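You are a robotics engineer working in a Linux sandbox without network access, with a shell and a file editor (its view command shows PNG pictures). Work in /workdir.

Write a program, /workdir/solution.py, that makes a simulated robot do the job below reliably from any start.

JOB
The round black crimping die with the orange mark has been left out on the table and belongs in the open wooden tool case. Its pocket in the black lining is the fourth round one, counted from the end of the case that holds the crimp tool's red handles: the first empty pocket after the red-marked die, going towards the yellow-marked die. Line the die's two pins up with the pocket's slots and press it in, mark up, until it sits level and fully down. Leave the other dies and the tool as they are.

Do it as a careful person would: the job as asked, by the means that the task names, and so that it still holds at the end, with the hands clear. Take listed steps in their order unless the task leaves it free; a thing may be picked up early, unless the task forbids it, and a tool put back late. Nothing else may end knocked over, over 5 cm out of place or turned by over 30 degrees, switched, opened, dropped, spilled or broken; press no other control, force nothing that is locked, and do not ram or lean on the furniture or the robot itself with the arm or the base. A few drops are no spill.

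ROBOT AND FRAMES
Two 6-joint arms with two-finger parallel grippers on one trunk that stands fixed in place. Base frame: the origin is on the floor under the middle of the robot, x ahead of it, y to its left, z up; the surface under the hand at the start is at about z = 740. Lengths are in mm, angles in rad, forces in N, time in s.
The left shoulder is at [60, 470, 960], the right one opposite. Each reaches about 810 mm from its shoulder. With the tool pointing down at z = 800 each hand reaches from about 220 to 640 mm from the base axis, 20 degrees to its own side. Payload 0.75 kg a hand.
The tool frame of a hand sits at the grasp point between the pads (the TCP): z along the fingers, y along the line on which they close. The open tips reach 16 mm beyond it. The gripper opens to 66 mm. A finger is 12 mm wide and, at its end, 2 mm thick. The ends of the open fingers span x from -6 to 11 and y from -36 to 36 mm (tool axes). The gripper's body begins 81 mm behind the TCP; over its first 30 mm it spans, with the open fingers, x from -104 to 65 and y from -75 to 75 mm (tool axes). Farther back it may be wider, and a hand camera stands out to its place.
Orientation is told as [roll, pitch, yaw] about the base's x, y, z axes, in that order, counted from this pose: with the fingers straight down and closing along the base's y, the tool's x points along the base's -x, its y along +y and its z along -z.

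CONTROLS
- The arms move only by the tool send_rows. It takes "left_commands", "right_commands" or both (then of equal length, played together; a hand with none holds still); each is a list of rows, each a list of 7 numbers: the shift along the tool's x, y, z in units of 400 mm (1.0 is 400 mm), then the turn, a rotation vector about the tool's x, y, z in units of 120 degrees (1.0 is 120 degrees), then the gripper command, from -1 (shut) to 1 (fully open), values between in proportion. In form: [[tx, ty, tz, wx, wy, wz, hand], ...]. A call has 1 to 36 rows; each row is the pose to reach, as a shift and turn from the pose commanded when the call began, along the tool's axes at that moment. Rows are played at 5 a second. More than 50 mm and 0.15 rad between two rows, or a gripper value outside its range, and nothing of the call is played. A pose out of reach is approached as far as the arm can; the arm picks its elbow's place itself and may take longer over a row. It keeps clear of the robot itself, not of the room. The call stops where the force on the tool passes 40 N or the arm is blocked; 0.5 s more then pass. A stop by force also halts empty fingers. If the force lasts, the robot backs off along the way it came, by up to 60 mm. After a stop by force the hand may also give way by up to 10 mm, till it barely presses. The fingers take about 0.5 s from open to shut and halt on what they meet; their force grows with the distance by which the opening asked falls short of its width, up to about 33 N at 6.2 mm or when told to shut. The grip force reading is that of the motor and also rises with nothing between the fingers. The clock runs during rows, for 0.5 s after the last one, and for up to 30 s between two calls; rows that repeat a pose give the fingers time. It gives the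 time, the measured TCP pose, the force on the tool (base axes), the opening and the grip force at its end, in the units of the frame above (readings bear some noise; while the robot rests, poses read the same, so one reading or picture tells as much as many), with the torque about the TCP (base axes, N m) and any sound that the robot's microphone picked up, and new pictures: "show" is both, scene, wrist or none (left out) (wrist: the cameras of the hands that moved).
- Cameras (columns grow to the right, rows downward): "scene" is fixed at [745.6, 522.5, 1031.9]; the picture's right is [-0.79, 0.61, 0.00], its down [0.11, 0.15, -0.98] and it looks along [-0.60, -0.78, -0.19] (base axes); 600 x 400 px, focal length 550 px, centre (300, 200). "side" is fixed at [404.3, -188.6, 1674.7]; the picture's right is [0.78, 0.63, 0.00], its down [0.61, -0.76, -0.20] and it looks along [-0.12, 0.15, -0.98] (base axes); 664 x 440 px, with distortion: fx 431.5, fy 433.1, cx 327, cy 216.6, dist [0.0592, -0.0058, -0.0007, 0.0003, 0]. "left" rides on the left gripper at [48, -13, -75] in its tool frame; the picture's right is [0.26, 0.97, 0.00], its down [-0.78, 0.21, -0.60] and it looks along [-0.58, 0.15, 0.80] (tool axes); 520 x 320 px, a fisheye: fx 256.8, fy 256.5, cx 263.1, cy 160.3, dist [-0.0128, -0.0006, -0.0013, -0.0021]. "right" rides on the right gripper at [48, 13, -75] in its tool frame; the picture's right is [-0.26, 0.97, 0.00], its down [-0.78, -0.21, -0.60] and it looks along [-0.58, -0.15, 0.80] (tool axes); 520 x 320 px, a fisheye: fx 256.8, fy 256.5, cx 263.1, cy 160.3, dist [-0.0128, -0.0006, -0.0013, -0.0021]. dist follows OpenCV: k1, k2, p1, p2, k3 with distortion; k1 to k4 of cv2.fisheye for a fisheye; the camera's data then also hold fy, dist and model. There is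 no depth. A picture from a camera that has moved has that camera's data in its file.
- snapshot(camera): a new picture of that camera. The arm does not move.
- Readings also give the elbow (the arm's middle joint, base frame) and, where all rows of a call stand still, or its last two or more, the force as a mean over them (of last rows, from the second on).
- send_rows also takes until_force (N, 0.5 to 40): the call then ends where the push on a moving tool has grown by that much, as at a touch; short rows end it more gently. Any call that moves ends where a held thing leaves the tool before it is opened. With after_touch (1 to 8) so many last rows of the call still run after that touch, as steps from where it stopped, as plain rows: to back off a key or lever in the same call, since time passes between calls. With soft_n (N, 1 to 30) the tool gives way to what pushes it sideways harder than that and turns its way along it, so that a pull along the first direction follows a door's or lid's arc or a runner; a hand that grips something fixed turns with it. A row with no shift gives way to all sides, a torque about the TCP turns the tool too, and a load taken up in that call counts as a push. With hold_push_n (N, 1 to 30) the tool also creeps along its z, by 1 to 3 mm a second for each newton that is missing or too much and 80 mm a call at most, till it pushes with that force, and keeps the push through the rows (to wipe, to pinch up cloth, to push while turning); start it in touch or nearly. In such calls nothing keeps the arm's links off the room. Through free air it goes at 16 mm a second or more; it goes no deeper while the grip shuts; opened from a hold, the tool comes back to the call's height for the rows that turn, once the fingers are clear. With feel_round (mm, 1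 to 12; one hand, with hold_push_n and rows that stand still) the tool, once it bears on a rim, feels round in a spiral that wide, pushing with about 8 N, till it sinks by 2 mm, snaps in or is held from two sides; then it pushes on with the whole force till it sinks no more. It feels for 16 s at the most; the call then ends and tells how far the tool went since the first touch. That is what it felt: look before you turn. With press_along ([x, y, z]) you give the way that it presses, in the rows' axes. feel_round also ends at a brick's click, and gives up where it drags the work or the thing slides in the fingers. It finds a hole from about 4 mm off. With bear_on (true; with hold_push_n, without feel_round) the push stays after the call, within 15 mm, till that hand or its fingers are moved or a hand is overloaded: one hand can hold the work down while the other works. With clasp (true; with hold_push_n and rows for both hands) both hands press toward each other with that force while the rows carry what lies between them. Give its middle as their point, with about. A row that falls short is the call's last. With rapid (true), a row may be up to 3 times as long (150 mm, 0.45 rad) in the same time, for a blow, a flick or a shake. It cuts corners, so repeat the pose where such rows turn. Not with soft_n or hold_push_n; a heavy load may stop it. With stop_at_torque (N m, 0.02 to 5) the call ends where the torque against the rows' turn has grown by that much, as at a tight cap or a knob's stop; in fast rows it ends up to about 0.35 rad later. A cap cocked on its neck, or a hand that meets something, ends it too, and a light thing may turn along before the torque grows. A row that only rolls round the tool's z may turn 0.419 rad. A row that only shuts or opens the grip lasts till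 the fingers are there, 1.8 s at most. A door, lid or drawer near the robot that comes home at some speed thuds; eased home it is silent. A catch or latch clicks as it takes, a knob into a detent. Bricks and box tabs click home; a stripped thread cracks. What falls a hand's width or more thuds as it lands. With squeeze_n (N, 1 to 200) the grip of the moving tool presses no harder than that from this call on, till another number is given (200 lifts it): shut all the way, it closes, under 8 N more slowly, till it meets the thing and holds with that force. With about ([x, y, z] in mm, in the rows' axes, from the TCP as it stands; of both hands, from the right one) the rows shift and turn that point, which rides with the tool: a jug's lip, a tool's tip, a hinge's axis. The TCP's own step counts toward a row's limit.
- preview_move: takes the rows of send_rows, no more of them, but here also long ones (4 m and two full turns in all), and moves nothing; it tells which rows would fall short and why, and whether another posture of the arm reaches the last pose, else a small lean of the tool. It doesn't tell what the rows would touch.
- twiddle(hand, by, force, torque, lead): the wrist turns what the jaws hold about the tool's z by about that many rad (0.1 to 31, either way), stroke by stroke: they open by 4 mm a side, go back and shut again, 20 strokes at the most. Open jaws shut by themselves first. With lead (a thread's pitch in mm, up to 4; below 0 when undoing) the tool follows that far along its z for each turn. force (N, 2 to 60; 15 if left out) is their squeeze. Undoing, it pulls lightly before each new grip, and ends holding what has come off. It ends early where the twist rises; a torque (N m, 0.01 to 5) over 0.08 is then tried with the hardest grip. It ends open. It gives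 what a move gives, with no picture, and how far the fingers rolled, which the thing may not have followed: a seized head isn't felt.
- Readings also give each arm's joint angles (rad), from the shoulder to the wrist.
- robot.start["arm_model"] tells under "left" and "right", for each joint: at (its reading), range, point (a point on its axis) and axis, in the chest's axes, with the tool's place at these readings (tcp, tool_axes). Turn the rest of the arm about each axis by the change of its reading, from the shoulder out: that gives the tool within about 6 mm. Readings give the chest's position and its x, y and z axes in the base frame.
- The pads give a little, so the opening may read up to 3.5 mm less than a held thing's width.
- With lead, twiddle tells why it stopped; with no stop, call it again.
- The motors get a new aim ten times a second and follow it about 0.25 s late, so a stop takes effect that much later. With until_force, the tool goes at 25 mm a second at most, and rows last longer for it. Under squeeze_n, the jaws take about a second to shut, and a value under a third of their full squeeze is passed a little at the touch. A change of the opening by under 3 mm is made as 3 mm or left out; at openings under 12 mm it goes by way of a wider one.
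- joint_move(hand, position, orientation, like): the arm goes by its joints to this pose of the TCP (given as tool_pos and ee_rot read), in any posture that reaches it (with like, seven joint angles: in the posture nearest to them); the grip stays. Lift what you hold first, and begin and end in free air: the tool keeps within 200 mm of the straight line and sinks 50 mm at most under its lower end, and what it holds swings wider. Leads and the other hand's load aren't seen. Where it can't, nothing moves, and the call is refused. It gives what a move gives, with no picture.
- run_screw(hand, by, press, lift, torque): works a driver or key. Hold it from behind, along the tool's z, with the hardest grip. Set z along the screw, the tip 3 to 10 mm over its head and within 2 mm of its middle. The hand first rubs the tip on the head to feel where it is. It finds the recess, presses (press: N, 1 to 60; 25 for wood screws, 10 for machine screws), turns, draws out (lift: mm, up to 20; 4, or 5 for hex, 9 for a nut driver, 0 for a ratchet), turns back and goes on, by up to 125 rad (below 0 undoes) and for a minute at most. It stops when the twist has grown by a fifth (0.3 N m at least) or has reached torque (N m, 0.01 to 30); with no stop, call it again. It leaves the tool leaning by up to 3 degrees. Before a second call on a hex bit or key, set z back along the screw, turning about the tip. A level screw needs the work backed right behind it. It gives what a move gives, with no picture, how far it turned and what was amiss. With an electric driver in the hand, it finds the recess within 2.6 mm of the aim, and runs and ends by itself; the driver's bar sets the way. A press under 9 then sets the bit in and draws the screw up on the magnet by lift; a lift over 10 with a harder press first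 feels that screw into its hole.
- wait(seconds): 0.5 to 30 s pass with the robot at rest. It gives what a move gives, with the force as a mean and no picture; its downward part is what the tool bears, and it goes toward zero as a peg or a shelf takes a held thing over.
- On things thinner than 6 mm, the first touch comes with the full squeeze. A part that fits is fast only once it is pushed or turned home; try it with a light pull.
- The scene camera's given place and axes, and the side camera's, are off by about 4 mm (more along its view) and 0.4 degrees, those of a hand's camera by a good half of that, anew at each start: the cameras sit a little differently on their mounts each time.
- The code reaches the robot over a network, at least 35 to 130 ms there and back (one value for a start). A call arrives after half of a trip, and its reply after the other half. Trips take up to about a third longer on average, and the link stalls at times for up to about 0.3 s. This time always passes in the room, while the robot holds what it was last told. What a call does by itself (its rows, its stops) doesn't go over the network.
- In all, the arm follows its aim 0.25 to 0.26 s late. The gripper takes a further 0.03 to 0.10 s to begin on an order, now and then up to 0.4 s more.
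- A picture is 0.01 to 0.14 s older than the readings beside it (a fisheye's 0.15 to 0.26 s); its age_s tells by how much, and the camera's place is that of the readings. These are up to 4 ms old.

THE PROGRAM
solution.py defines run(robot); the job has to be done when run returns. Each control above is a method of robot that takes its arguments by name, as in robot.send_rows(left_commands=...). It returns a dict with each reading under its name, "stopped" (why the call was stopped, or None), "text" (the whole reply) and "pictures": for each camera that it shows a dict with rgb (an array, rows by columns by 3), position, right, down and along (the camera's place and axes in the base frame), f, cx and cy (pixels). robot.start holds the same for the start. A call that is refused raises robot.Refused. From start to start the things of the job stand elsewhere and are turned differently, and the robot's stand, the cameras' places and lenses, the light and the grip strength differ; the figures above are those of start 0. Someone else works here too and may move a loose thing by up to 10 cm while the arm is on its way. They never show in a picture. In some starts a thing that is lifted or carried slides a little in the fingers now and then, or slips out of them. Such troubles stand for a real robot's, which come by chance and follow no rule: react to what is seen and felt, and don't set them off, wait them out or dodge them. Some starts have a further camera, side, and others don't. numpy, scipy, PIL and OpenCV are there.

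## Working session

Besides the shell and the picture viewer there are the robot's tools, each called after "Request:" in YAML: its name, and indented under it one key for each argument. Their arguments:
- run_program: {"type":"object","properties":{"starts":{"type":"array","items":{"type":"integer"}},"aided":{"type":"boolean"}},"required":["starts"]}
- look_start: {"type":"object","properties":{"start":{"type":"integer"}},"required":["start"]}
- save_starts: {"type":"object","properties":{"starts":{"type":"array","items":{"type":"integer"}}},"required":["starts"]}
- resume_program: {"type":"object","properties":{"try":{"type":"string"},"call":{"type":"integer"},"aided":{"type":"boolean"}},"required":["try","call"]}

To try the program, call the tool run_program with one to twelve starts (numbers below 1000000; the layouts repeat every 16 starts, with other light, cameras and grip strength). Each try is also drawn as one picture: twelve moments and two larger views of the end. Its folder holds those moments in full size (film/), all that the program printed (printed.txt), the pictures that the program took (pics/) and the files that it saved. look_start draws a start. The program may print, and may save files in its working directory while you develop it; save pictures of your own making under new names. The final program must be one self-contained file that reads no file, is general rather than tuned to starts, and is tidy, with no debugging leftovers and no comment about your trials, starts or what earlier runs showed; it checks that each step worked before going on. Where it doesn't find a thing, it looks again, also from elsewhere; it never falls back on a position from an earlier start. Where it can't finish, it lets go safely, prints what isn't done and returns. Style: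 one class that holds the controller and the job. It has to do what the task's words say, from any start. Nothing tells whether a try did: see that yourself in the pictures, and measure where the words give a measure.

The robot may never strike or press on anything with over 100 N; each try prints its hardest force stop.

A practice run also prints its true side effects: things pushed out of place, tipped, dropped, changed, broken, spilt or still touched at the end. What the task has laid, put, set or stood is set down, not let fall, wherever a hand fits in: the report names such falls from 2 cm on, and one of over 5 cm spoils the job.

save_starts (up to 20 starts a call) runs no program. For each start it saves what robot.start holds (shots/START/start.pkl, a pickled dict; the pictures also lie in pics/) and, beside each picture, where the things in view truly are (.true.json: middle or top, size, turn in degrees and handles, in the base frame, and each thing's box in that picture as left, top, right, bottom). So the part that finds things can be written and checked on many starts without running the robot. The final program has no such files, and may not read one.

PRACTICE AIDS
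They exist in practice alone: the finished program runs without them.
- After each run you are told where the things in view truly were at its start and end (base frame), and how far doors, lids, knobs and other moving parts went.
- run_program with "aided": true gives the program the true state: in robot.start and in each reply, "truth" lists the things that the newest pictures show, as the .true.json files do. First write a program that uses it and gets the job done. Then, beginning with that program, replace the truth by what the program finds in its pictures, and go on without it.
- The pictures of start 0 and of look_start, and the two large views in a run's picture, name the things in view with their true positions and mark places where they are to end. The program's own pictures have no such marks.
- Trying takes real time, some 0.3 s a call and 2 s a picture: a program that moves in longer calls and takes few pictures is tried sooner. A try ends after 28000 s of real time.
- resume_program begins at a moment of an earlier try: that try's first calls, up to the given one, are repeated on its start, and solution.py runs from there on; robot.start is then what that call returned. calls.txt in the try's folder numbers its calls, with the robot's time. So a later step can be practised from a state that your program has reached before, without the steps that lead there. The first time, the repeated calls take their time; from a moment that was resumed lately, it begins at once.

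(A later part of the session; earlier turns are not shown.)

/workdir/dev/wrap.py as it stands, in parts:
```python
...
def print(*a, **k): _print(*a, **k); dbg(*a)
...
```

Request:
run_program:
  starts: [5008,5009,5010,5011,5012,5013,5014,5015]

```text
start 5008: the program ran to its end; ended at 160 s after 106 calls; force stops 0; side effects: none; picture: runs/036_start5008/film.png
truly, at the start (base frame, mm): orange marked die middle [461.0, -288.0, 746.0], turned -53.0 degrees; fourth die pocket top [390.0, 77.0, 751.0], turned -90.0 degrees; yellow marked die middle [390.0, 2.0, 757.0], turned -90.0 degrees; locator die middle [382.0, -37.0, 757.0], turned -90.0 degrees; red marked die middle [391.0, 113.0, 757.0], turned -90.0 degrees; crimp tool case middle [427.0, 44.0, 755.0], turned -90.0 degrees; crimp tool middle [472.0, 45.0, 759.0], turned -90.0 degrees; spare screw packet middle [417.0, -72.0, 757.0], turned -90.0 degrees; crimp tool handle middle [439.0, 133.0, 759.0], turned to -0.0 degrees (shut 0.0, open 13.0); crimp ram middle [455.0, -55.0, 758.0], slid to -0.0 (shut 0.0, open 4.0); crimp gauge middle [466.0, 110.0, 753.0], turned -84.0 degrees; instruction sheet middle [586.0, 34.0, 824.0], its own corners [[642.0, -108.0, 876.0], [642.0, 176.0, 876.0], [530.0, 176.0, 772.0], [530.0, -108.0, 773.0]], 76% lying open; small hex key middle [393.0, -102.0, 752.0], turned -90.0 degrees; test set power switch middle [631.0, -466.0, 889.0], turned to -14.0 degrees (shut -14.0, open 14.0); case lid middle [592.0, 44.0, 821.0], turned to 137.0 degrees (shut 0.0, open 137.0); test phone plug middle [416.0, 242.0, 749.0], turned -90.0 degrees
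truly, at the end (base frame, mm): orange marked die middle [390.0, 77.0, 757.0], turned -91.0 degrees; fourth die pocket top [390.0, 77.0, 751.0], turned -90.0 degrees; green tie wire middle [405.0, 421.0, 758.0]; test phone cord middle [425.0, 279.0, 769.0]; gun lever middle [404.0, 473.0, 753.0], turned to -0.0 degrees (shut 0.0, open 20.0); carton lid middle [491.0, 352.0, 775.0], turned to 238.7 degrees (shut 0.0, open 240.0); termination gun middle [422.0, 477.0, 753.0], turned -90.0 degrees; phone hook switch middle [500.0, 290.0, 780.0], slid to 0.0 (shut 0.0, open 8.0); wire hook middle [429.0, 513.0, 751.0], turned -56.0 degrees; test phone plug middle [416.0, 242.0, 749.0], turned -90.0 degrees; red jumper wire middle [431.0, 261.0, 745.0]; phone carton middle [493.0, 279.0, 775.0], turned -90.0 degrees; outer fold of the carton lid middle [489.0, 384.0, 741.0], turned to 0.7 degrees (shut -58.0, open 150.0); test phone middle [501.0, 286.0, 771.0], turned -90.0 degrees; small hex key middle [393.0, -102.0, 752.0], turned -90.0 degrees; test set power switch middle [631.0, -466.0, 889.0], turned to -14.0 degrees (shut -14.0, open 14.0)
truly, parts that move: crimp tool handle turns from 0 (shut) to 13 (open) degrees: -0 at the start, -0 to -0 on the way, -0 at the end; crimp ram slides from 0 (shut) to 4 (open) mm: -0 at the start, -0 to -0 on the way, -0 at the end; test set power switch turns from -14 (shut) to 14 (open) degrees: -14 at the start, -14 to -14 on the way, -14 at the end; case lid turns from 0 (shut) to 137 (open) degrees: 137 at the start, 137 to 137 on the way, 137 at the end; second case latch turns from 0 (shut) to 110 (open) degrees: 84 at the start, 84 to 84.1 on the way, 84.1 at the end; gun lever turns from 0 (shut) to 20 (open) degrees: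 -0 at the start, -0 to -0 on the way, -0 at the end; carton lid turns from 0 (shut) to 240 (open) degrees: 238.7 at the start, 238.7 to 238.7 on the way, 238.7 at the end; gun lever turns from 0 (shut) to 20 (open) degrees: -0 at the start, -0 to -0 on the way, -0 at the end
The die sits level and fully down in its pocket.

start 5009: the program ran to its end; ended at 160 s after 106 calls; force stops 0; side effects: none; picture: runs/036_start5009/film.png
truly, at the start (base frame, mm): orange marked die middle [513.0, -209.0, 746.0], turned 55.0 degrees; fourth die pocket top [390.0, 177.0, 751.0], turned -90.0 degrees; yellow marked die middle [390.0, 102.0, 757.0], turned -90.0 degrees; red marked die middle [391.0, 213.0, 757.0], turned -90.0 degrees; locator die middle [382.0, 63.0, 757.0], turned -90.0 degrees; crimp tool case middle [427.0, 144.0, 755.0], turned -90.0 degrees; crimp tool handle middle [439.0, 233.0, 759.0], turned to -0.0 degrees (shut 0.0, open 13.0); spare screw packet middle [417.0, 28.0, 757.0], turned -90.0 degrees; crimp tool middle [472.0, 145.0, 759.0], turned -90.0 degrees; crimp gauge middle [466.0, 210.0, 753.0], turned -84.0 degrees; crimp ram middle [455.0, 45.0, 758.0], slid to -0.0 (shut 0.0, open 4.0); small hex key middle [393.0, -2.0, 752.0], turned -90.0 degrees; instruction sheet middle [586.0, 134.0, 824.0], its own corners [[642.0, -8.0, 876.0], [642.0, 276.0, 876.0], [530.0, 276.0, 772.0], [530.0, -8.0, 773.0]], 76% lying open; case lid middle [592.0, 144.0, 821.0], turned to 137.0 degrees (shut 0.0, open 137.0); test phone cord middle [425.0, 379.0, 769.0]; test set power switch middle [631.0, -366.0, 889.0], turned to -14.0 degrees (shut -14.0, open 14.0)
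truly, at the end (base frame, mm): orange marked die middle [390.0, 176.0, 757.0], turned -90.0 degrees; fourth die pocket top [390.0, 177.0, 751.0], turned -90.0 degrees; test phone cord middle [425.0, 379.0, 769.0]; phone hook switch middle [500.0, 390.0, 780.0], slid to 0.0 (shut 0.0, open 8.0); red jumper wire middle [431.0, 361.0, 745.0]; carton lid middle [491.0, 452.0, 775.0], turned to 238.7 degrees (shut 0.0, open 240.0); phone carton middle [493.0, 379.0, 775.0], turned -90.0 degrees; green tie wire middle [405.0, 521.0, 758.0]; test phone middle [501.0, 386.0, 771.0], turned -90.0 degrees; red marked die middle [391.0, 213.0, 757.0], turned -90.0 degrees; crimp tool handle middle [439.0, 233.0, 759.0], turned to -0.0 degrees (shut 0.0, open 13.0); test set power switch middle [631.0, -366.0, 889.0], turned to -14.0 degrees (shut -14.0, open 14.0); gun lever middle [404.0, 573.0, 753.0], turned to -0.0 degrees (shut 0.0, open 20.0); outer fold of the carton lid middle [489.0, 484.0, 741.0], turned to 0.7 degrees (shut -58.0, open 150.0); termination gun middle [423.0, 577.0, 753.0], turned -90.0 degrees; mode dial middle [612.0, -486.0, 890.0], turned to -100.0 degrees (shut -100.0, open 50.0)
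truly, parts that move: crimp tool handle turns from 0 (shut) to 13 (open) degrees: -0 at the start, -0 to -0 on the way, -0 at the end; crimp ram slides from 0 (shut) to 4 (open) mm: -0 at the start, -0 to -0 on the way, -0 at the end; case lid turns from 0 (shut) to 137 (open) degrees: 137 at the start, 137 to 137 on the way, 137 at the end; test set power switch turns from -14 (shut) to 14 (open) degrees: -14 at the start, -14 to -14 on the way, -14 at the end; phone hook switch slides from 0 (shut) to 8 (open) mm: 0 at the start, 0 to 0 on the way, 0 at the end; carton lid turns from 0 (shut) to 240 (open) degrees: 238.7 at the start, 238.7 to 238.7 on the way, 238.7 at the end; gun lever turns from 0 (shut) to 20 (open) degrees: -0 at the start, -0 to -0 on the way, -0 at the end; outer fold of the carton lid turns from -58 (shut) to 150 (open) degrees: 0.7 at the start, 0.7 to 0.7 on the way, 0.7 at the end
The die sits level and fully down in its pocket.

start 5010: the program ran to its end; ended at 160 s after 110 calls; force stops 0; side effects: none; picture: runs/036_start5010/film.png
truly, at the start (base frame, mm): orange marked die middle [608.0, -224.0, 746.0], turned 135.0 degrees; fourth die pocket top [440.0, 127.0, 751.0], turned -90.0 degrees; small hex key middle [443.0, -52.0, 752.0], turned -90.0 degrees; spare screw packet middle [467.0, -22.0, 757.0], turned -90.0 degrees; locator die middle [432.0, 13.0, 757.0], turned -90.0 degrees; crimp ram middle [505.0, -5.0, 758.0], slid to -0.0 (shut 0.0, open 4.0); red marked die middle [441.0, 163.0, 757.0], turned -90.0 degrees; yellow marked die middle [440.0, 52.0, 757.0], turned -90.0 degrees; crimp tool handle middle [489.0, 183.0, 759.0], turned to -0.0 degrees (shut 0.0, open 13.0);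 crimp tool case middle [477.0, 94.0, 755.0], turned -90.0 degrees; crimp tool middle [522.0, 95.0, 759.0], turned -90.0 degrees; crimp gauge middle [516.0, 160.0, 753.0], turned -84.0 degrees; test phone cord middle [475.0, 329.0, 769.0]; second case latch middle [717.0, -29.0, 900.0], turned to 84.0 degrees (shut 0.0, open 110.0); red jumper wire middle [481.0, 311.0, 745.0]; instruction sheet middle [636.0, 84.0, 824.0], its own corners [[692.0, -58.0, 876.0], [692.0, 226.0, 876.0], [580.0, 226.0, 772.0], [580.0, -58.0, 773.0]], 76% lying open
truly, at the end (base frame, mm): orange marked die middle [442.0, 126.0, 757.0], turned -90.0 degrees; fourth die pocket top [440.0, 127.0, 751.0], turned -90.0 degrees; test phone cord middle [475.0, 329.0, 769.0]; green tie wire middle [455.0, 471.0, 758.0]; red jumper wire middle [481.0, 311.0, 745.0]; carton lid middle [541.0, 401.0, 775.0], turned to 238.7 degrees (shut 0.0, open 240.0); gun lever middle [454.0, 523.0, 753.0], turned to -0.0 degrees (shut 0.0, open 20.0); phone hook switch middle [550.0, 340.0, 780.0], slid to 0.0 (shut 0.0, open 8.0); termination gun middle [473.0, 527.0, 753.0], turned -90.0 degrees; phone carton middle [543.0, 329.0, 775.0], turned -90.0 degrees; test phone middle [551.0, 336.0, 771.0], turned -90.0 degrees; outer fold of the carton lid middle [539.0, 434.0, 741.0], turned to 0.7 degrees (shut -58.0, open 150.0); wire hook middle [479.0, 563.0, 751.0], turned -56.0 degrees; red marked die middle [441.0, 163.0, 757.0], turned -90.0 degrees; crimp tool handle middle [489.0, 183.0, 759.0], turned to -0.0 degrees (shut 0.0, open 13.0); three key middle [643.0, 325.0, 803.0], slid to -0.0 (shut 0.0, open 2.0)
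truly, parts that move: crimp ram slides from 0 (shut) to 4 (open) mm: -0 at the start, -0 to -0 on the way, -0 at the end; crimp tool handle turns from 0 (shut) to 13 (open) degrees: -0 at the start, -0 to -0 on the way, -0 at the end; second case latch turns from 0 (shut) to 110 (open) degrees: 84 at the start, 84 to 84 on the way, 84 at the end; case lid turns from 0 (shut) to 137 (open) degrees: 137 at the start, 137 to 137 on the way, 137 at the end; carton lid turns from 0 (shut) to 240 (open) degrees: 238.7 at the start, 238.7 to 238.7 on the way, 238.7 at the end; gun lever turns from 0 (shut) to 20 (open) degrees: -0 at the start, -0 to -0 on the way, -0 at the end; phone hook switch slides from 0 (shut) to 8 (open) mm: 0 at the start, 0 to 0 on the way, 0 at the end; outer fold of the carton lid turns from -58 (shut) to 150 (open) degrees: 0.7 at the start, 0.7 to 0.7 on the way, 0.7 at the end
The die sits level and fully down in its pocket.

start 5011: the program ran to its end; ended at 165 s after 107 calls; force stops 0; side effects: none; picture: runs/036_start5011/film.png
truly, at the start (base frame, mm): orange marked die middle [564.0, -249.0, 746.0], turned -39.0 degrees; fourth die pocket top [440.0, 127.0, 751.0], turned -90.0 degrees; small hex key middle [443.0, -52.0, 752.0], turned -90.0 degrees; spare screw packet middle [467.0, -22.0, 757.0], turned -90.0 degrees; test set power switch middle [681.0, -416.0, 889.0], turned to -14.0 degrees (shut -14.0, open 14.0); crimp ram middle [505.0, -4.0, 758.0], slid to -0.0 (shut 0.0, open 4.0); locator die middle [432.0, 13.0, 757.0], turned -90.0 degrees; yellow marked die middle [440.0, 52.0, 757.0], turned -90.0 degrees; red marked die middle [441.0, 163.0, 757.0], turned -90.0 degrees; crimp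 tool case middle [477.0, 95.0, 755.0], turned -90.0 degrees; crimp tool handle middle [489.0, 183.0, 759.0], turned to -0.0 degrees (shut 0.0, open 13.0); crimp tool middle [522.0, 95.0, 759.0], turned -90.0 degrees; second case latch middle [717.0, -29.0, 900.0], turned to 84.0 degrees (shut 0.0, open 110.0); crimp gauge middle [516.0, 160.0, 753.0], turned -84.0 degrees; instruction sheet middle [636.0, 84.0, 824.0], its own corners [[692.0, -58.0, 876.0], [691.0, 226.0, 876.0], [580.0, 226.0, 772.0], [580.0, -58.0, 773.0]], 76% lying open; case lid middle [642.0, 94.0, 821.0], turned to 137.0 degrees (shut 0.0, open 137.0)
truly, at the end (base frame, mm): orange marked die middle [440.0, 126.0, 757.0], turned -90.0 degrees; fourth die pocket top [440.0, 127.0, 751.0], turned -90.0 degrees; test phone cord middle [475.0, 329.0, 769.0]; green tie wire middle [455.0, 471.0, 758.0]; red jumper wire middle [481.0, 311.0, 745.0]; carton lid middle [541.0, 402.0, 775.0], turned to 238.7 degrees (shut 0.0, open 240.0); phone hook switch middle [550.0, 340.0, 780.0], slid to 0.0 (shut 0.0, open 8.0); gun lever middle [454.0, 523.0, 753.0], turned to -0.0 degrees (shut 0.0, open 20.0); phone carton middle [543.0, 329.0, 775.0], turned -90.0 degrees; termination gun middle [472.0, 527.0, 753.0], turned -90.0 degrees; test phone middle [551.0, 336.0, 771.0], turned -90.0 degrees; outer fold of the carton lid middle [539.0, 434.0, 741.0], turned to 0.7 degrees (shut -58.0, open 150.0); red marked die middle [441.0, 163.0, 757.0], turned -90.0 degrees; star key middle [610.0, 348.0, 803.0], slid to -0.0 (shut 0.0, open 2.0); zero key middle [610.0, 336.0, 803.0], slid to -0.0 (shut 0.0, open 2.0); wire hook middle [479.0, 563.0, 751.0], turned -56.0 degrees
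truly, parts that move: test set power switch turns from -14 (shut) to 14 (open) degrees: -14 at the start, -14 to -14 on the way, -14 at the end; crimp ram slides from 0 (shut) to 4 (open) mm: -0 at the start, -0 to -0 on the way, -0 at the end; crimp tool handle turns from 0 (shut) to 13 (open) degrees: -0 at the start, -0 to -0 on the way, -0 at the end; second case latch turns from 0 (shut) to 110 (open) degrees: 84 at the start, 84 to 84 on the way, 84 at the end; case lid turns from 0 (shut) to 137 (open) degrees: 137 at the start, 137 to 137 on the way, 137 at the end; carton lid turns from 0 (shut) to 240 (open) degrees: 238.7 at the start, 238.7 to 238.7 on the way, 238.7 at the end; phone hook switch slides from 0 (shut) to 8 (open) mm: 0 at the start, 0 to 0 on the way, 0 at the end; gun lever turns from 0 (shut) to 20 (open) degrees: -0 at the start, -0 to -0 on the way, -0 at the end
The die sits level and fully down in its pocket.

start 5012: the program ran to its end; ended at 158 s after 104 calls; force stops 0; side effects: none; picture: runs/036_start5012/film.png
truly, at the start (base frame, mm): orange marked die middle [550.0, -267.0, 746.0], turned -70.0 degrees; fourth die pocket top [390.0, 127.0, 751.0], turned -90.0 degrees; yellow marked die middle [390.0, 52.0, 757.0], turned -90.0 degrees; locator die middle [382.0, 13.0, 757.0], turned -90.0 degrees; red marked die middle [391.0, 163.0, 757.0], turned -90.0 degrees; test set power switch middle [631.0, -416.0, 889.0], turned to -14.0 degrees (shut -14.0, open 14.0); small hex key middle [393.0, -52.0, 752.0], turned -90.0 degrees; crimp tool case middle [427.0, 94.0, 755.0], turned -90.0 degrees; spare screw packet middle [417.0, -22.0, 757.0], turned -90.0 degrees; crimp tool handle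 middle [439.0, 183.0, 759.0], turned to -0.0 degrees (shut 0.0, open 13.0); crimp ram middle [455.0, -5.0, 758.0], slid to -0.0 (shut 0.0, open 4.0); crimp tool middle [472.0, 95.0, 759.0], turned -90.0 degrees; crimp gauge middle [466.0, 160.0, 753.0], turned -84.0 degrees; instruction sheet middle [586.0, 84.0, 824.0], its own corners [[642.0, -58.0, 876.0], [642.0, 226.0, 876.0], [530.0, 226.0, 772.0], [530.0, -58.0, 773.0]], 76% lying open; mode dial middle [612.0, -536.0, 890.0], turned to -100.0 degrees (shut -100.0, open 50.0); case lid middle [592.0, 94.0, 821.0], turned to 137.0 degrees (shut 0.0, open 137.0)
truly, at the end (base frame, mm): orange marked die middle [390.0, 126.0, 757.0], turned -90.0 degrees; fourth die pocket top [390.0, 127.0, 751.0], turned -90.0 degrees; test phone cord middle [425.0, 329.0, 769.0]; green tie wire middle [405.0, 471.0, 758.0]; carton lid middle [491.0, 402.0, 775.0], turned to 238.7 degrees (shut 0.0, open 240.0); phone hook switch middle [500.0, 340.0, 780.0], slid to 0.0 (shut 0.0, open 8.0); phone carton middle [493.0, 329.0, 775.0], turned -90.0 degrees; gun lever middle [404.0, 523.0, 753.0], turned to -0.0 degrees (shut 0.0, open 20.0); test phone middle [501.0, 336.0, 771.0], turned -90.0 degrees; termination gun middle [423.0, 527.0, 753.0], turned -90.0 degrees; outer fold of the carton lid middle [489.0, 434.0, 741.0], turned to 0.7 degrees (shut -58.0, open 150.0); test set power switch middle [631.0, -416.0, 889.0], turned to -14.0 degrees (shut -14.0, open 14.0); wire hook middle [429.0, 563.0, 751.0], turned -56.0 degrees; crimp tool handle middle [439.0, 183.0, 759.0], turned to -0.0 degrees (shut 0.0, open 13.0); red marked die middle [391.0, 163.0, 757.0], turned -90.0 degrees; mode dial middle [612.0,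 -536.0, 890.0], turned to -100.0 degrees (shut -100.0, open 50.0)
truly, parts that move: test set power switch turns from -14 (shut) to 14 (open) degrees: -14 at the start, -14 to -14 on the way, -14 at the end; crimp tool handle turns from 0 (shut) to 13 (open) degrees: -0 at the start, -0 to -0 on the way, -0 at the end; crimp ram slides from 0 (shut) to 4 (open) mm: -0 at the start, -0 to -0 on the way, -0 at the end; mode dial turns from -100 (shut) to 50 (open) degrees: -100 at the start, -100 to -100 on the way, -100 at the end; case lid turns from 0 (shut) to 137 (open) degrees: 137 at the start, 137 to 137 on the way, 137 at the end; second case latch turns from 0 (shut) to 110 (open) degrees: 84 at the start, 84 to 84 on the way, 84 at the end; carton lid turns from 0 (shut) to 240 (open) degrees: 238.7 at the start, 238.7 to 238.7 on the way, 238.7 at the end; phone hook switch slides from 0 (shut) to 8 (open) mm: 0 at the start, 0 to 0 on the way, 0 at the end
The die sits level and fully down in its pocket.

start 5013: the program ran to its end; ended at 177 s after 113 calls; force stops 0; side effects: none; picture: runs/036_start5013/film.png
truly, at the start (base frame, mm): orange marked die middle [479.0, -172.0, 746.0], turned -8.0 degrees; fourth die pocket top [440.0, 177.0, 751.0], turned -90.0 degrees; yellow marked die middle [440.0, 102.0, 757.0], turned -90.0 degrees; locator die middle [432.0, 63.0, 757.0], turned -90.0 degrees; red marked die middle [441.0, 213.0, 757.0], turned -90.0 degrees; crimp tool case middle [477.0, 144.0, 755.0], turned -90.0 degrees; small hex key middle [443.0, -2.0, 752.0], turned -90.0 degrees; spare screw packet middle [467.0, 28.0, 757.0], turned -90.0 degrees; crimp tool handle middle [489.0, 233.0, 759.0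], turned to -0.0 degrees (shut 0.0, open 13.0); crimp tool middle [522.0, 145.0, 759.0], turned -90.0 degrees; crimp ram middle [505.0, 45.0, 758.0], slid to -0.0 (shut 0.0, open 4.0); crimp gauge middle [516.0, 210.0, 753.0], turned -84.0 degrees; instruction sheet middle [636.0, 134.0, 824.0], its own corners [[692.0, -8.0, 876.0], [692.0, 276.0, 876.0], [580.0, 276.0, 772.0], [580.0, -8.0, 773.0]], 76% lying open; case lid middle [642.0, 144.0, 821.0], turned to 137.0 degrees (shut 0.0, open 137.0); test phone cord middle [475.0, 379.0, 769.0]; test set power switch middle [681.0, -366.0, 889.0], turned to -14.0 degrees (shut -14.0, open 14.0)
truly, at the end (base frame, mm): orange marked die middle [441.0, 175.0, 757.0], turned -90.0 degrees; fourth die pocket top [440.0, 176.0, 751.0], turned -90.0 degrees; test phone cord middle [475.0, 379.0, 769.0]; red jumper wire middle [481.0, 361.0, 745.0]; green tie wire middle [455.0, 521.0, 758.0]; phone hook switch middle [550.0, 390.0, 780.0], slid to 0.0 (shut 0.0, open 8.0); carton lid middle [541.0, 451.0, 775.0], turned to 238.7 degrees (shut 0.0, open 240.0); red marked die middle [442.0, 214.0, 757.0], turned -90.0 degrees; phone carton middle [543.0, 379.0, 775.0], turned -90.0 degrees; crimp tool handle middle [489.0, 232.0, 759.0], turned to -0.0 degrees (shut 0.0, open 13.0); test phone middle [551.0, 386.0, 771.0], turned -90.0 degrees; gun lever middle [454.0, 573.0, 753.0], turned to -0.0 degrees (shut 0.0, open 20.0); zero key middle [610.0, 386.0, 803.0], slid to -0.0 (shut 0.0, open 2.0); hash key middle [610.0, 375.0, 803.0], slid to -0.0 (shut 0.0, open 2.0); star key middle [610.0, 398.0, 803.0], slid to -0.0 (shut 0.0, open 2.0); termination gun middle [473.0, 577.0, 753.0], turned -90.0 degrees
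truly, parts that move: crimp tool handle turns from 0 (shut) to 13 (open) degrees: -0 at the start, -0 to -0 on the way, -0 at the end; crimp ram slides from 0 (shut) to 4 (open) mm: -0 at the start, -0 to -0 on the way, -0 at the end; case lid turns from 0 (shut) to 137 (open) degrees: 137 at the start, 137 to 137 on the way, 137 at the end; test set power switch turns from -14 (shut) to 14 (open) degrees: -14 at the start, -14 to -14 on the way, -14 at the end; phone hook switch slides from 0 (shut) to 8 (open) mm: 0 at the start, 0 to 0 on the way, 0 at the end; carton lid turns from 0 (shut) to 240 (open) degrees: 238.7 at the start, 238.7 to 238.7 on the way, 238.7 at the end; gun lever turns from 0 (shut) to 20 (open) degrees: -0 at the start, -0 to -0 on the way, -0 at the end; zero key slides from 0 (shut) to 2 (open) mm: -0 at the start, -0 to -0 on the way, -0 at the end
The die sits level and fully down in its pocket.

start 5014: the program ran to its end; ended at 158 s after 102 calls; force stops 0; side effects: none; picture: runs/036_start5014/film.png
truly, at the start (base frame, mm): orange marked die middle [542.0, -311.0, 746.0], turned 168.0 degrees; fourth die pocket top [440.0, 77.0, 751.0], turned -90.0 degrees; yellow marked die middle [440.0, 2.0, 757.0], turned -90.0 degrees; red marked die middle [441.0, 113.0, 757.0], turned -90.0 degrees; locator die middle [432.0, -37.0, 757.0], turned -90.0 degrees; crimp tool case middle [477.0, 44.0, 755.0], turned -90.0 degrees; crimp tool handle middle [489.0, 133.0, 759.0], turned to -0.0 degrees (shut 0.0, open 13.0); spare screw packet middle [467.0, -72.0, 757.0], turned -90.0 degrees; crimp gauge middle [516.0, 110.0, 753.0], turned -84.0 degrees; crimp tool middle [522.0, 45.0, 759.0], turned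 -90.0 degrees; crimp ram middle [505.0, -55.0, 758.0], slid to -0.0 (shut 0.0, open 4.0); small hex key middle [443.0, -102.0, 752.0], turned -90.0 degrees; test phone plug middle [466.0, 242.0, 749.0], turned -90.0 degrees; instruction sheet middle [636.0, 34.0, 824.0], its own corners [[692.0, -108.0, 876.0], [692.0, 176.0, 876.0], [580.0, 176.0, 772.0], [580.0, -108.0, 773.0]], 76% lying open; test phone cord middle [475.0, 279.0, 769.0]; case lid middle [642.0, 44.0, 821.0], turned to 137.0 degrees (shut 0.0, open 137.0)
truly, at the end (base frame, mm): orange marked die middle [441.0, 76.0, 757.0], turned -90.0 degrees; fourth die pocket top [440.0, 77.0, 751.0], turned -90.0 degrees; test phone cord middle [475.0, 279.0, 769.0]; gun lever middle [454.0, 473.0, 753.0], turned to -0.0 degrees (shut 0.0, open 20.0); termination gun middle [472.0, 477.0, 753.0], turned -90.0 degrees; carton lid middle [541.0, 351.0, 775.0], turned to 238.7 degrees (shut 0.0, open 240.0); test phone plug middle [466.0, 242.0, 749.0], turned -90.0 degrees; wire hook middle [479.0, 513.0, 751.0], turned -56.0 degrees; phone hook switch middle [550.0, 290.0, 780.0], slid to 0.0 (shut 0.0, open 8.0); outer fold of the carton lid middle [539.0, 384.0, 741.0], turned to 0.7 degrees (shut -58.0, open 150.0); phone carton middle [543.0, 279.0, 775.0], turned -90.0 degrees; test phone middle [551.0, 286.0, 771.0], turned -90.0 degrees; small hex key middle [443.0, -102.0, 752.0], turned -90.0 degrees; clamp screw middle [497.0, 601.0, 756.0], turned to -0.0 degrees (shut 0.0, open 360.0); six key middle [632.0, 275.0, 803.0], slid to -0.0 (shut 0.0, open 2.0); gun lever middle [593.0, 484.0, 753.0], turned to -0.0 degrees (shut 0.0, open 20.0)
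truly, parts that move: crimp tool handle turns from 0 (shut) to 13 (open) degrees: -0 at the start, -0 to -0 on the way, -0 at the end; crimp ram slides from 0 (shut) to 4 (open) mm: -0 at the start, -0 to -0 on the way, -0 at the end; case lid turns from 0 (shut) to 137 (open) degrees: 137 at the start, 137 to 137 on the way, 137 at the end; gun lever turns from 0 (shut) to 20 (open) degrees: -0 at the start, -0 to -0 on the way, -0 at the end; carton lid turns from 0 (shut) to 240 (open) degrees: 238.7 at the start, 238.7 to 238.7 on the way, 238.7 at the end; outer fold of the carton lid turns from -58 (shut) to 150 (open) degrees: 0.7 at the start, 0.7 to 0.7 on the way, 0.7 at the end; clamp screw turns from 0 (shut) to 360 (open) degrees: -0 at the start, -0 to -0 on the way, -0 at the end; gun lever turns from 0 (shut) to 20 (open) degrees: -0 at the start, -0 to -0 on the way, -0 at the end
The die sits level and fully down in its pocket.

start 5015: the program ran to its end; ended at 161 s after 110 calls; force stops 0; side effects: none; picture: runs/036_start5015/film.png
truly, at the start (base frame, mm): orange marked die middle [563.0, -268.0, 746.0], turned 108.0 degrees; fourth die pocket top [440.0, 77.0, 751.0], turned -90.0 degrees; red marked die middle [441.0, 113.0, 757.0], turned -90.0 degrees; yellow marked die middle [440.0, 2.0, 757.0], turned -90.0 degrees; locator die middle [432.0, -37.0, 757.0], turned -90.0 degrees; crimp tool case middle [477.0, 45.0, 755.0], turned -90.0 degrees; crimp tool handle middle [489.0, 133.0, 759.0], turned to -0.0 degrees (shut 0.0, open 13.0); small hex key middle [443.0, -102.0, 752.0], turned -90.0 degrees; crimp gauge middle [516.0, 110.0, 753.0], turned -84.0 degrees; spare screw packet middle [467.0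, -72.0, 757.0], turned -90.0 degrees; crimp tool middle [522.0, 45.0, 759.0], turned -90.0 degrees; crimp ram middle [505.0, -54.0, 758.0], slid to -0.0 (shut 0.0, open 4.0); test phone cord middle [475.0, 279.0, 769.0]; instruction sheet middle [636.0, 34.0, 824.0], its own corners [[692.0, -108.0, 876.0], [691.0, 176.0, 876.0], [580.0, 176.0, 772.0], [580.0, -108.0, 773.0]], 76% lying open; case lid middle [642.0, 44.0, 821.0], turned to 137.0 degrees (shut 0.0, open 137.0); phone carton middle [543.0, 279.0, 775.0], turned -90.0 degrees
truly, at the end (base frame, mm): orange marked die middle [441.0, 75.0, 757.0], turned -90.0 degrees; fourth die pocket top [440.0, 77.0, 751.0], turned -90.0 degrees; green tie wire middle [455.0, 421.0, 758.0]; gun lever middle [454.0, 473.0, 753.0], turned to -0.0 degrees (shut 0.0, open 20.0); test phone cord middle [475.0, 279.0, 769.0]; termination gun middle [472.0, 477.0, 753.0], turned -90.0 degrees; carton lid middle [541.0, 352.0, 775.0], turned to 238.7 degrees (shut 0.0, open 240.0); wire hook middle [479.0, 513.0, 751.0], turned -56.0 degrees; phone hook switch middle [550.0, 290.0, 780.0], slid to 0.0 (shut 0.0, open 8.0); outer fold of the carton lid middle [539.0, 384.0, 741.0], turned to 0.7 degrees (shut -58.0, open 150.0); phone carton middle [543.0, 279.0, 775.0], turned -90.0 degrees; test phone middle [551.0, 286.0, 771.0], turned -90.0 degrees; small hex key middle [443.0, -102.0, 752.0], turned -90.0 degrees; clamp screw middle [497.0, 601.0, 756.0], turned to -0.0 degrees (shut 0.0, open 360.0); gun lever middle [593.0, 484.0, 753.0], turned to -0.0 degrees (shut 0.0, open 20.0); spare screw packet middle [467.0, -72.0, 757.0], turned -90.0 degrees
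truly, parts that move: crimp tool handle turns from 0 (shut) to 13 (open) degrees: -0 at the start, -0 to -0 on the way, -0 at the end; crimp ram slides from 0 (shut) to 4 (open) mm: -0 at the start, -0 to -0 on the way, -0 at the end; case lid turns from 0 (shut) to 137 (open) degrees: 137 at the start, 137 to 137 on the way, 137 at the end; second case latch turns from 0 (shut) to 110 (open) degrees: 84 at the start, 84 to 84.1 on the way, 84.1 at the end; gun lever turns from 0 (shut) to 20 (open) degrees: -0 at the start, -0 to -0 on the way, -0 at the end; carton lid turns from 0 (shut) to 240 (open) degrees: 238.7 at the start, 238.7 to 238.7 on the way, 238.7 at the end; outer fold of the carton lid turns from -58 (shut) to 150 (open) degrees: 0.7 at the start, 0.7 to 0.7 on the way, 0.7 at the end; clamp screw turns from 0 (shut) to 360 (open) degrees: -0 at the start, -0 to -0 on the way, -0 at the end
The die sits level and fully down in its pocket.
```

View /workdir/runs/035_start5006/film.png

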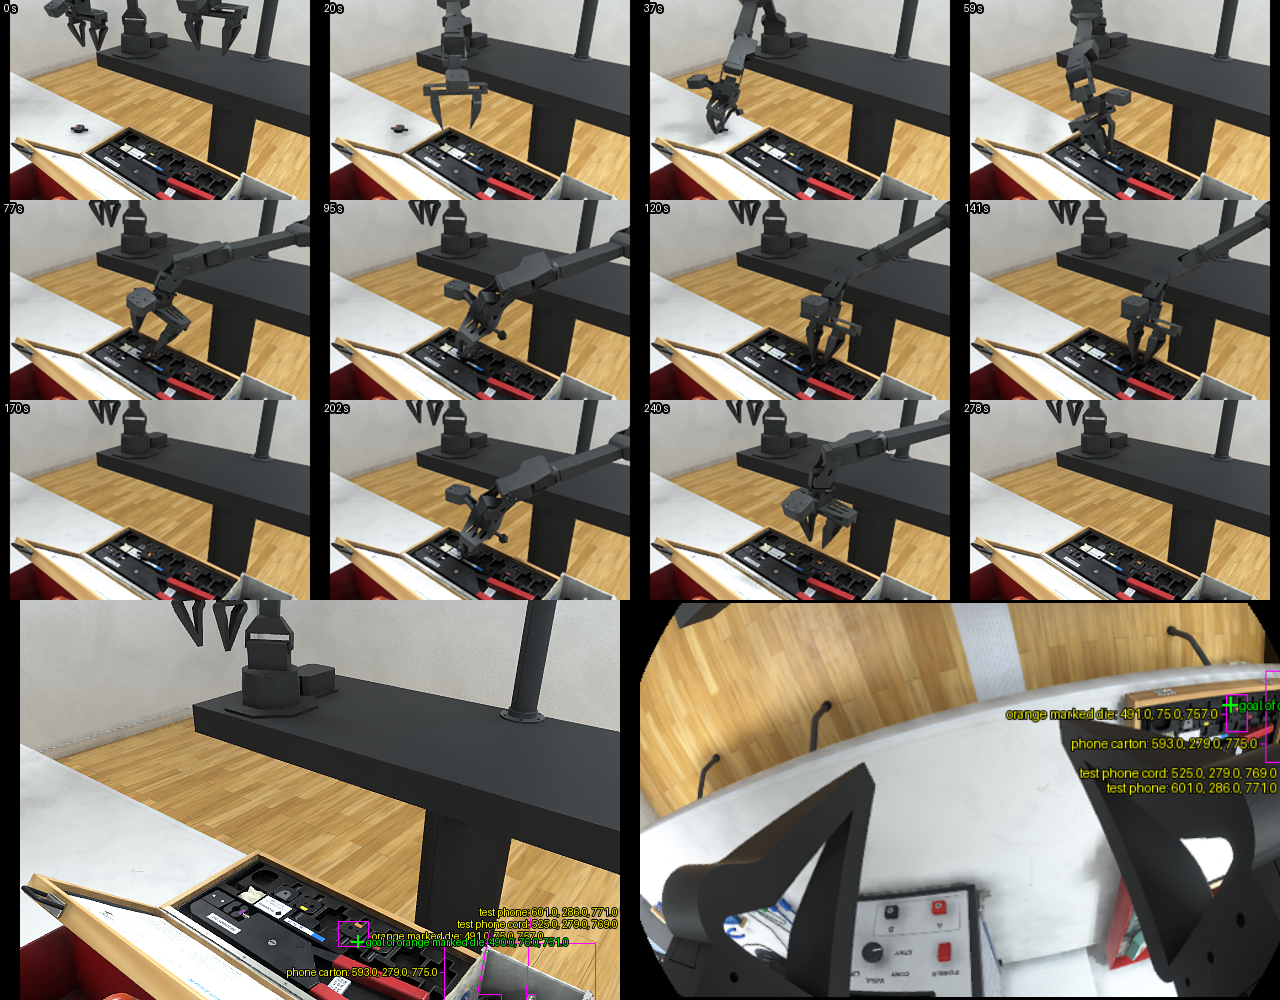

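```bash
cd /workdir && python3 - <<'E'
import cv2,glob,numpy as np
ims=[]
for r in sorted(glob.glob('runs/03[56]_start50*')):
    f=sorted(glob.glob(r+'/pics/*_left.png'))[-1]
    im=cv2.imread(f)[0:240,70:460]
    im=(255*(im/255.)**0.65).astype(np.uint8)
    cv2.putText(im,r[-4:],(5,18),0,0.6,(0,0,255),2); ims.append(im)
cv2.imwrite('dev/ends50.png',np.vstack([np.hstack(ims[i:i+4]) for i in range(0,16,4)]))
rows=[]
def row(fs,tag):
    out=[]
    for f in fs:
        im=cv2.resize(cv2.imread(f),(390,240)); im=(255*(im/255.)**0.7).astype(np.uint8)
        cv2.putText(im,tag+' '+f.split('/')[-1][:3],(5,18),0,0.6,(0,0,255),2); out.append(im)
    return np.hstack(out)
fs=sorted(glob.glob('runs/035_start5007/pics/*_right.png'))
rows.append(row([fs[1]]+fs[3:6],'5007'))
fs=sorted(glob.glob('runs/035_start5006/pics/*_left.png')); print([f.split('/')[-1][:3] for f in fs])
g=[f for f in fs if 66<=int(f.split('/')[-1][:3])<=125]
idx=np.linspace(0,len(g)-1,8).astype(int)
rows+= [row([g[i] for i in idx[:4]],'5006'),row([g[i] for i in idx[4:]],'5006')]
cv2.imwrite('dev/retry50.png',np.vstack(rows))
E
cmp solution.py dev/final_v4.py && echo same; grep -n "open(\|pickle\|import \|^class \|self.say" solution.py
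```

```text
['000', '002', '006', '008', '059', '061', '065', '070', '074', '076', '083', '086', '088', '091', '093', '095', '097', '102', '105', '108', '110', '112', '114', '117', '121', '126', '130', '132', '135', '137', '139', '141', '157', '159', '161', '166', '168', '171', '179', '181', '184', '186', '188', '190', '192', '196', '199', '201', '203', '210', '212', '214', '218', '221', '224', '229', '232', '234']
same
14:from collections import Counter
15:from itertools import product
16:from types import SimpleNamespace
18:import cv2
19:import numpy as np
20:from scipy.spatial.transform import Rotation
333:class DieJob:
```

View /workdir/dev/ends50.png

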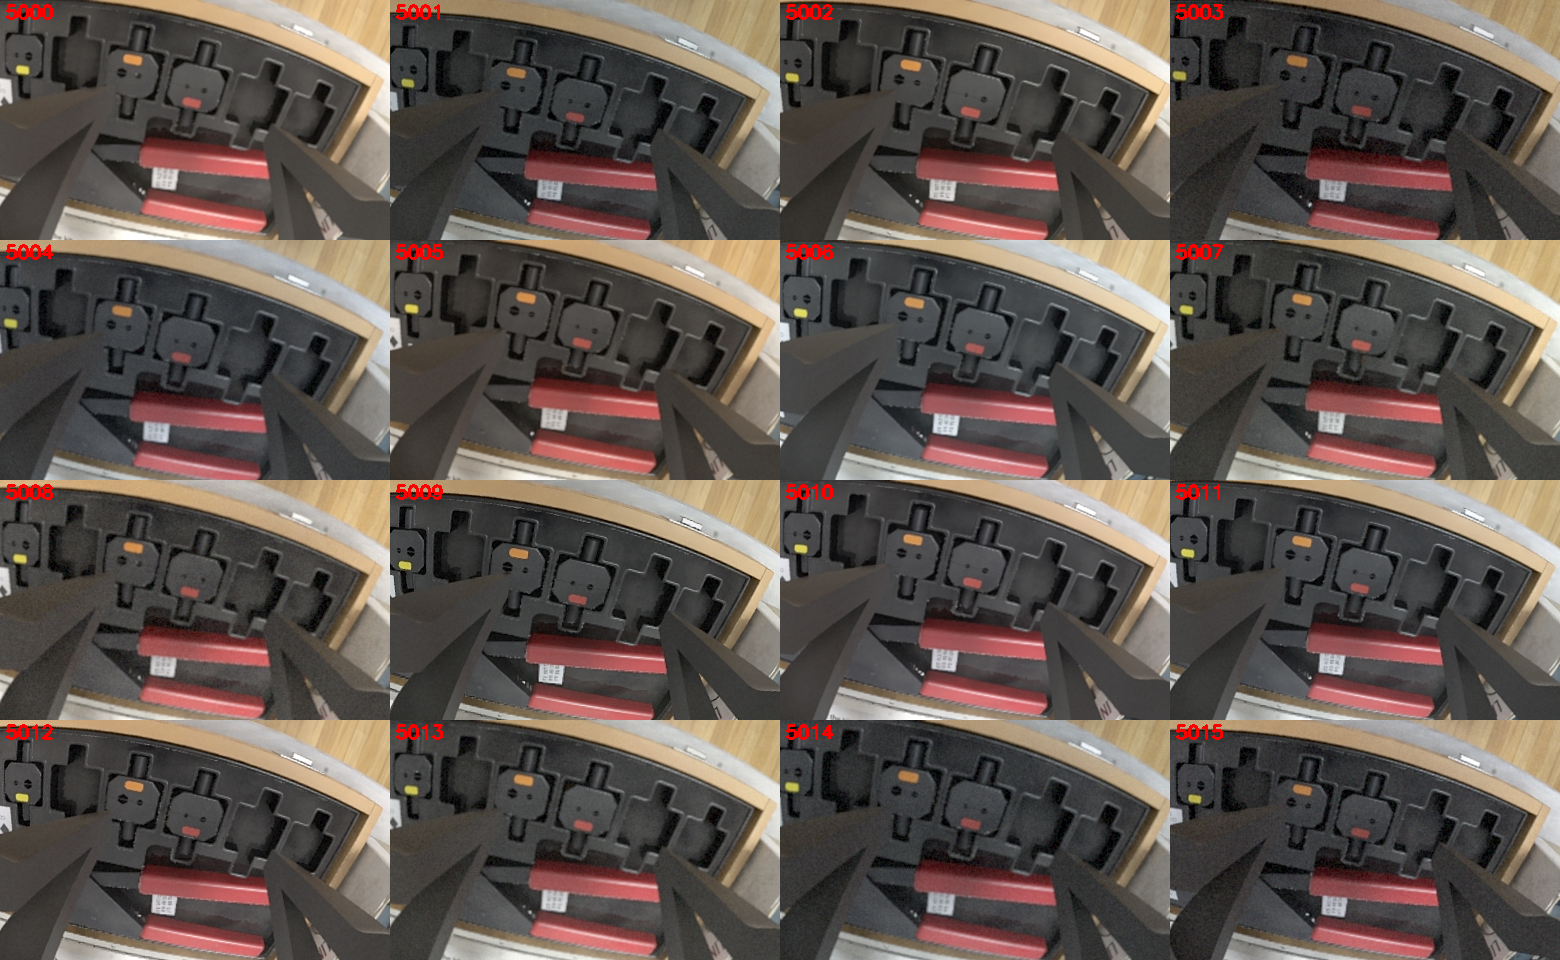

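View /workdir/dev/retry50.png

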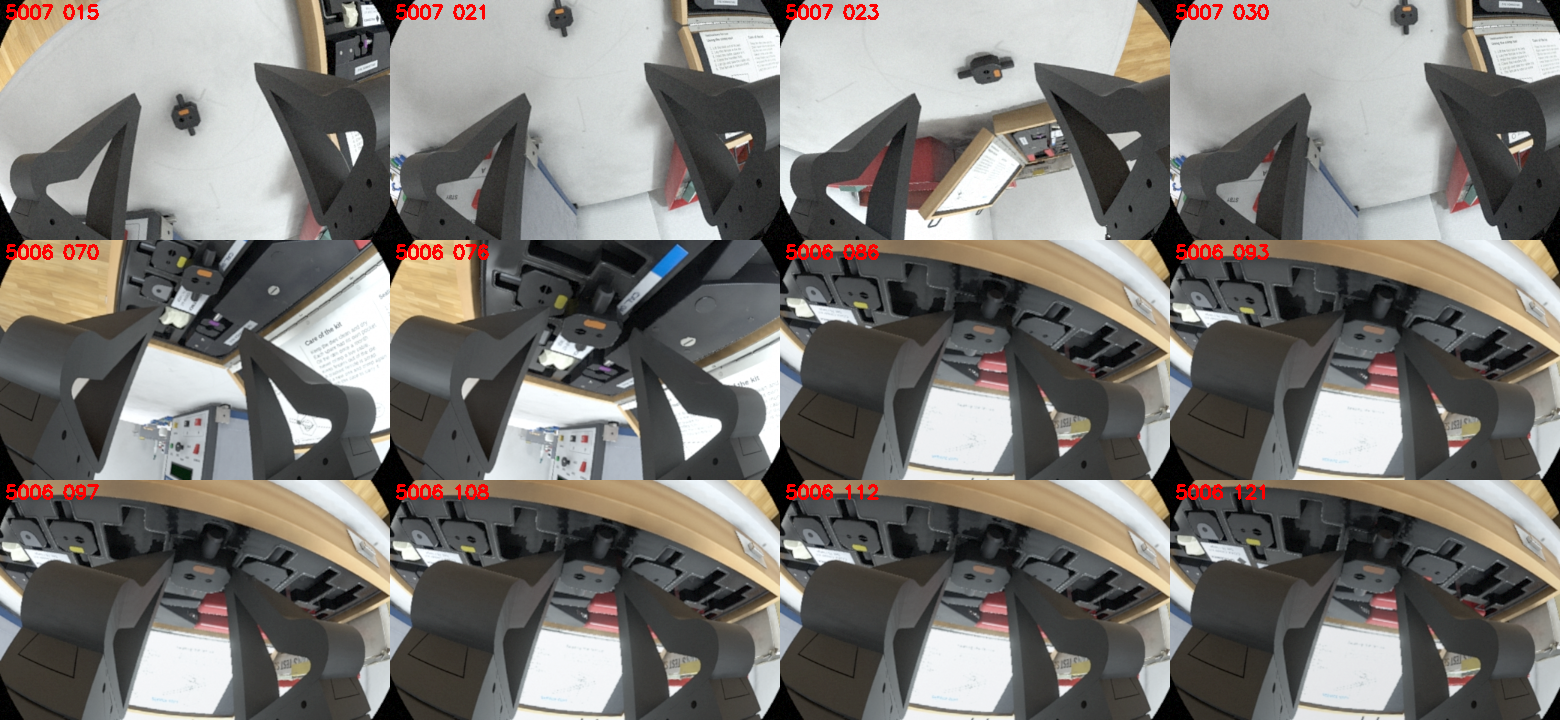

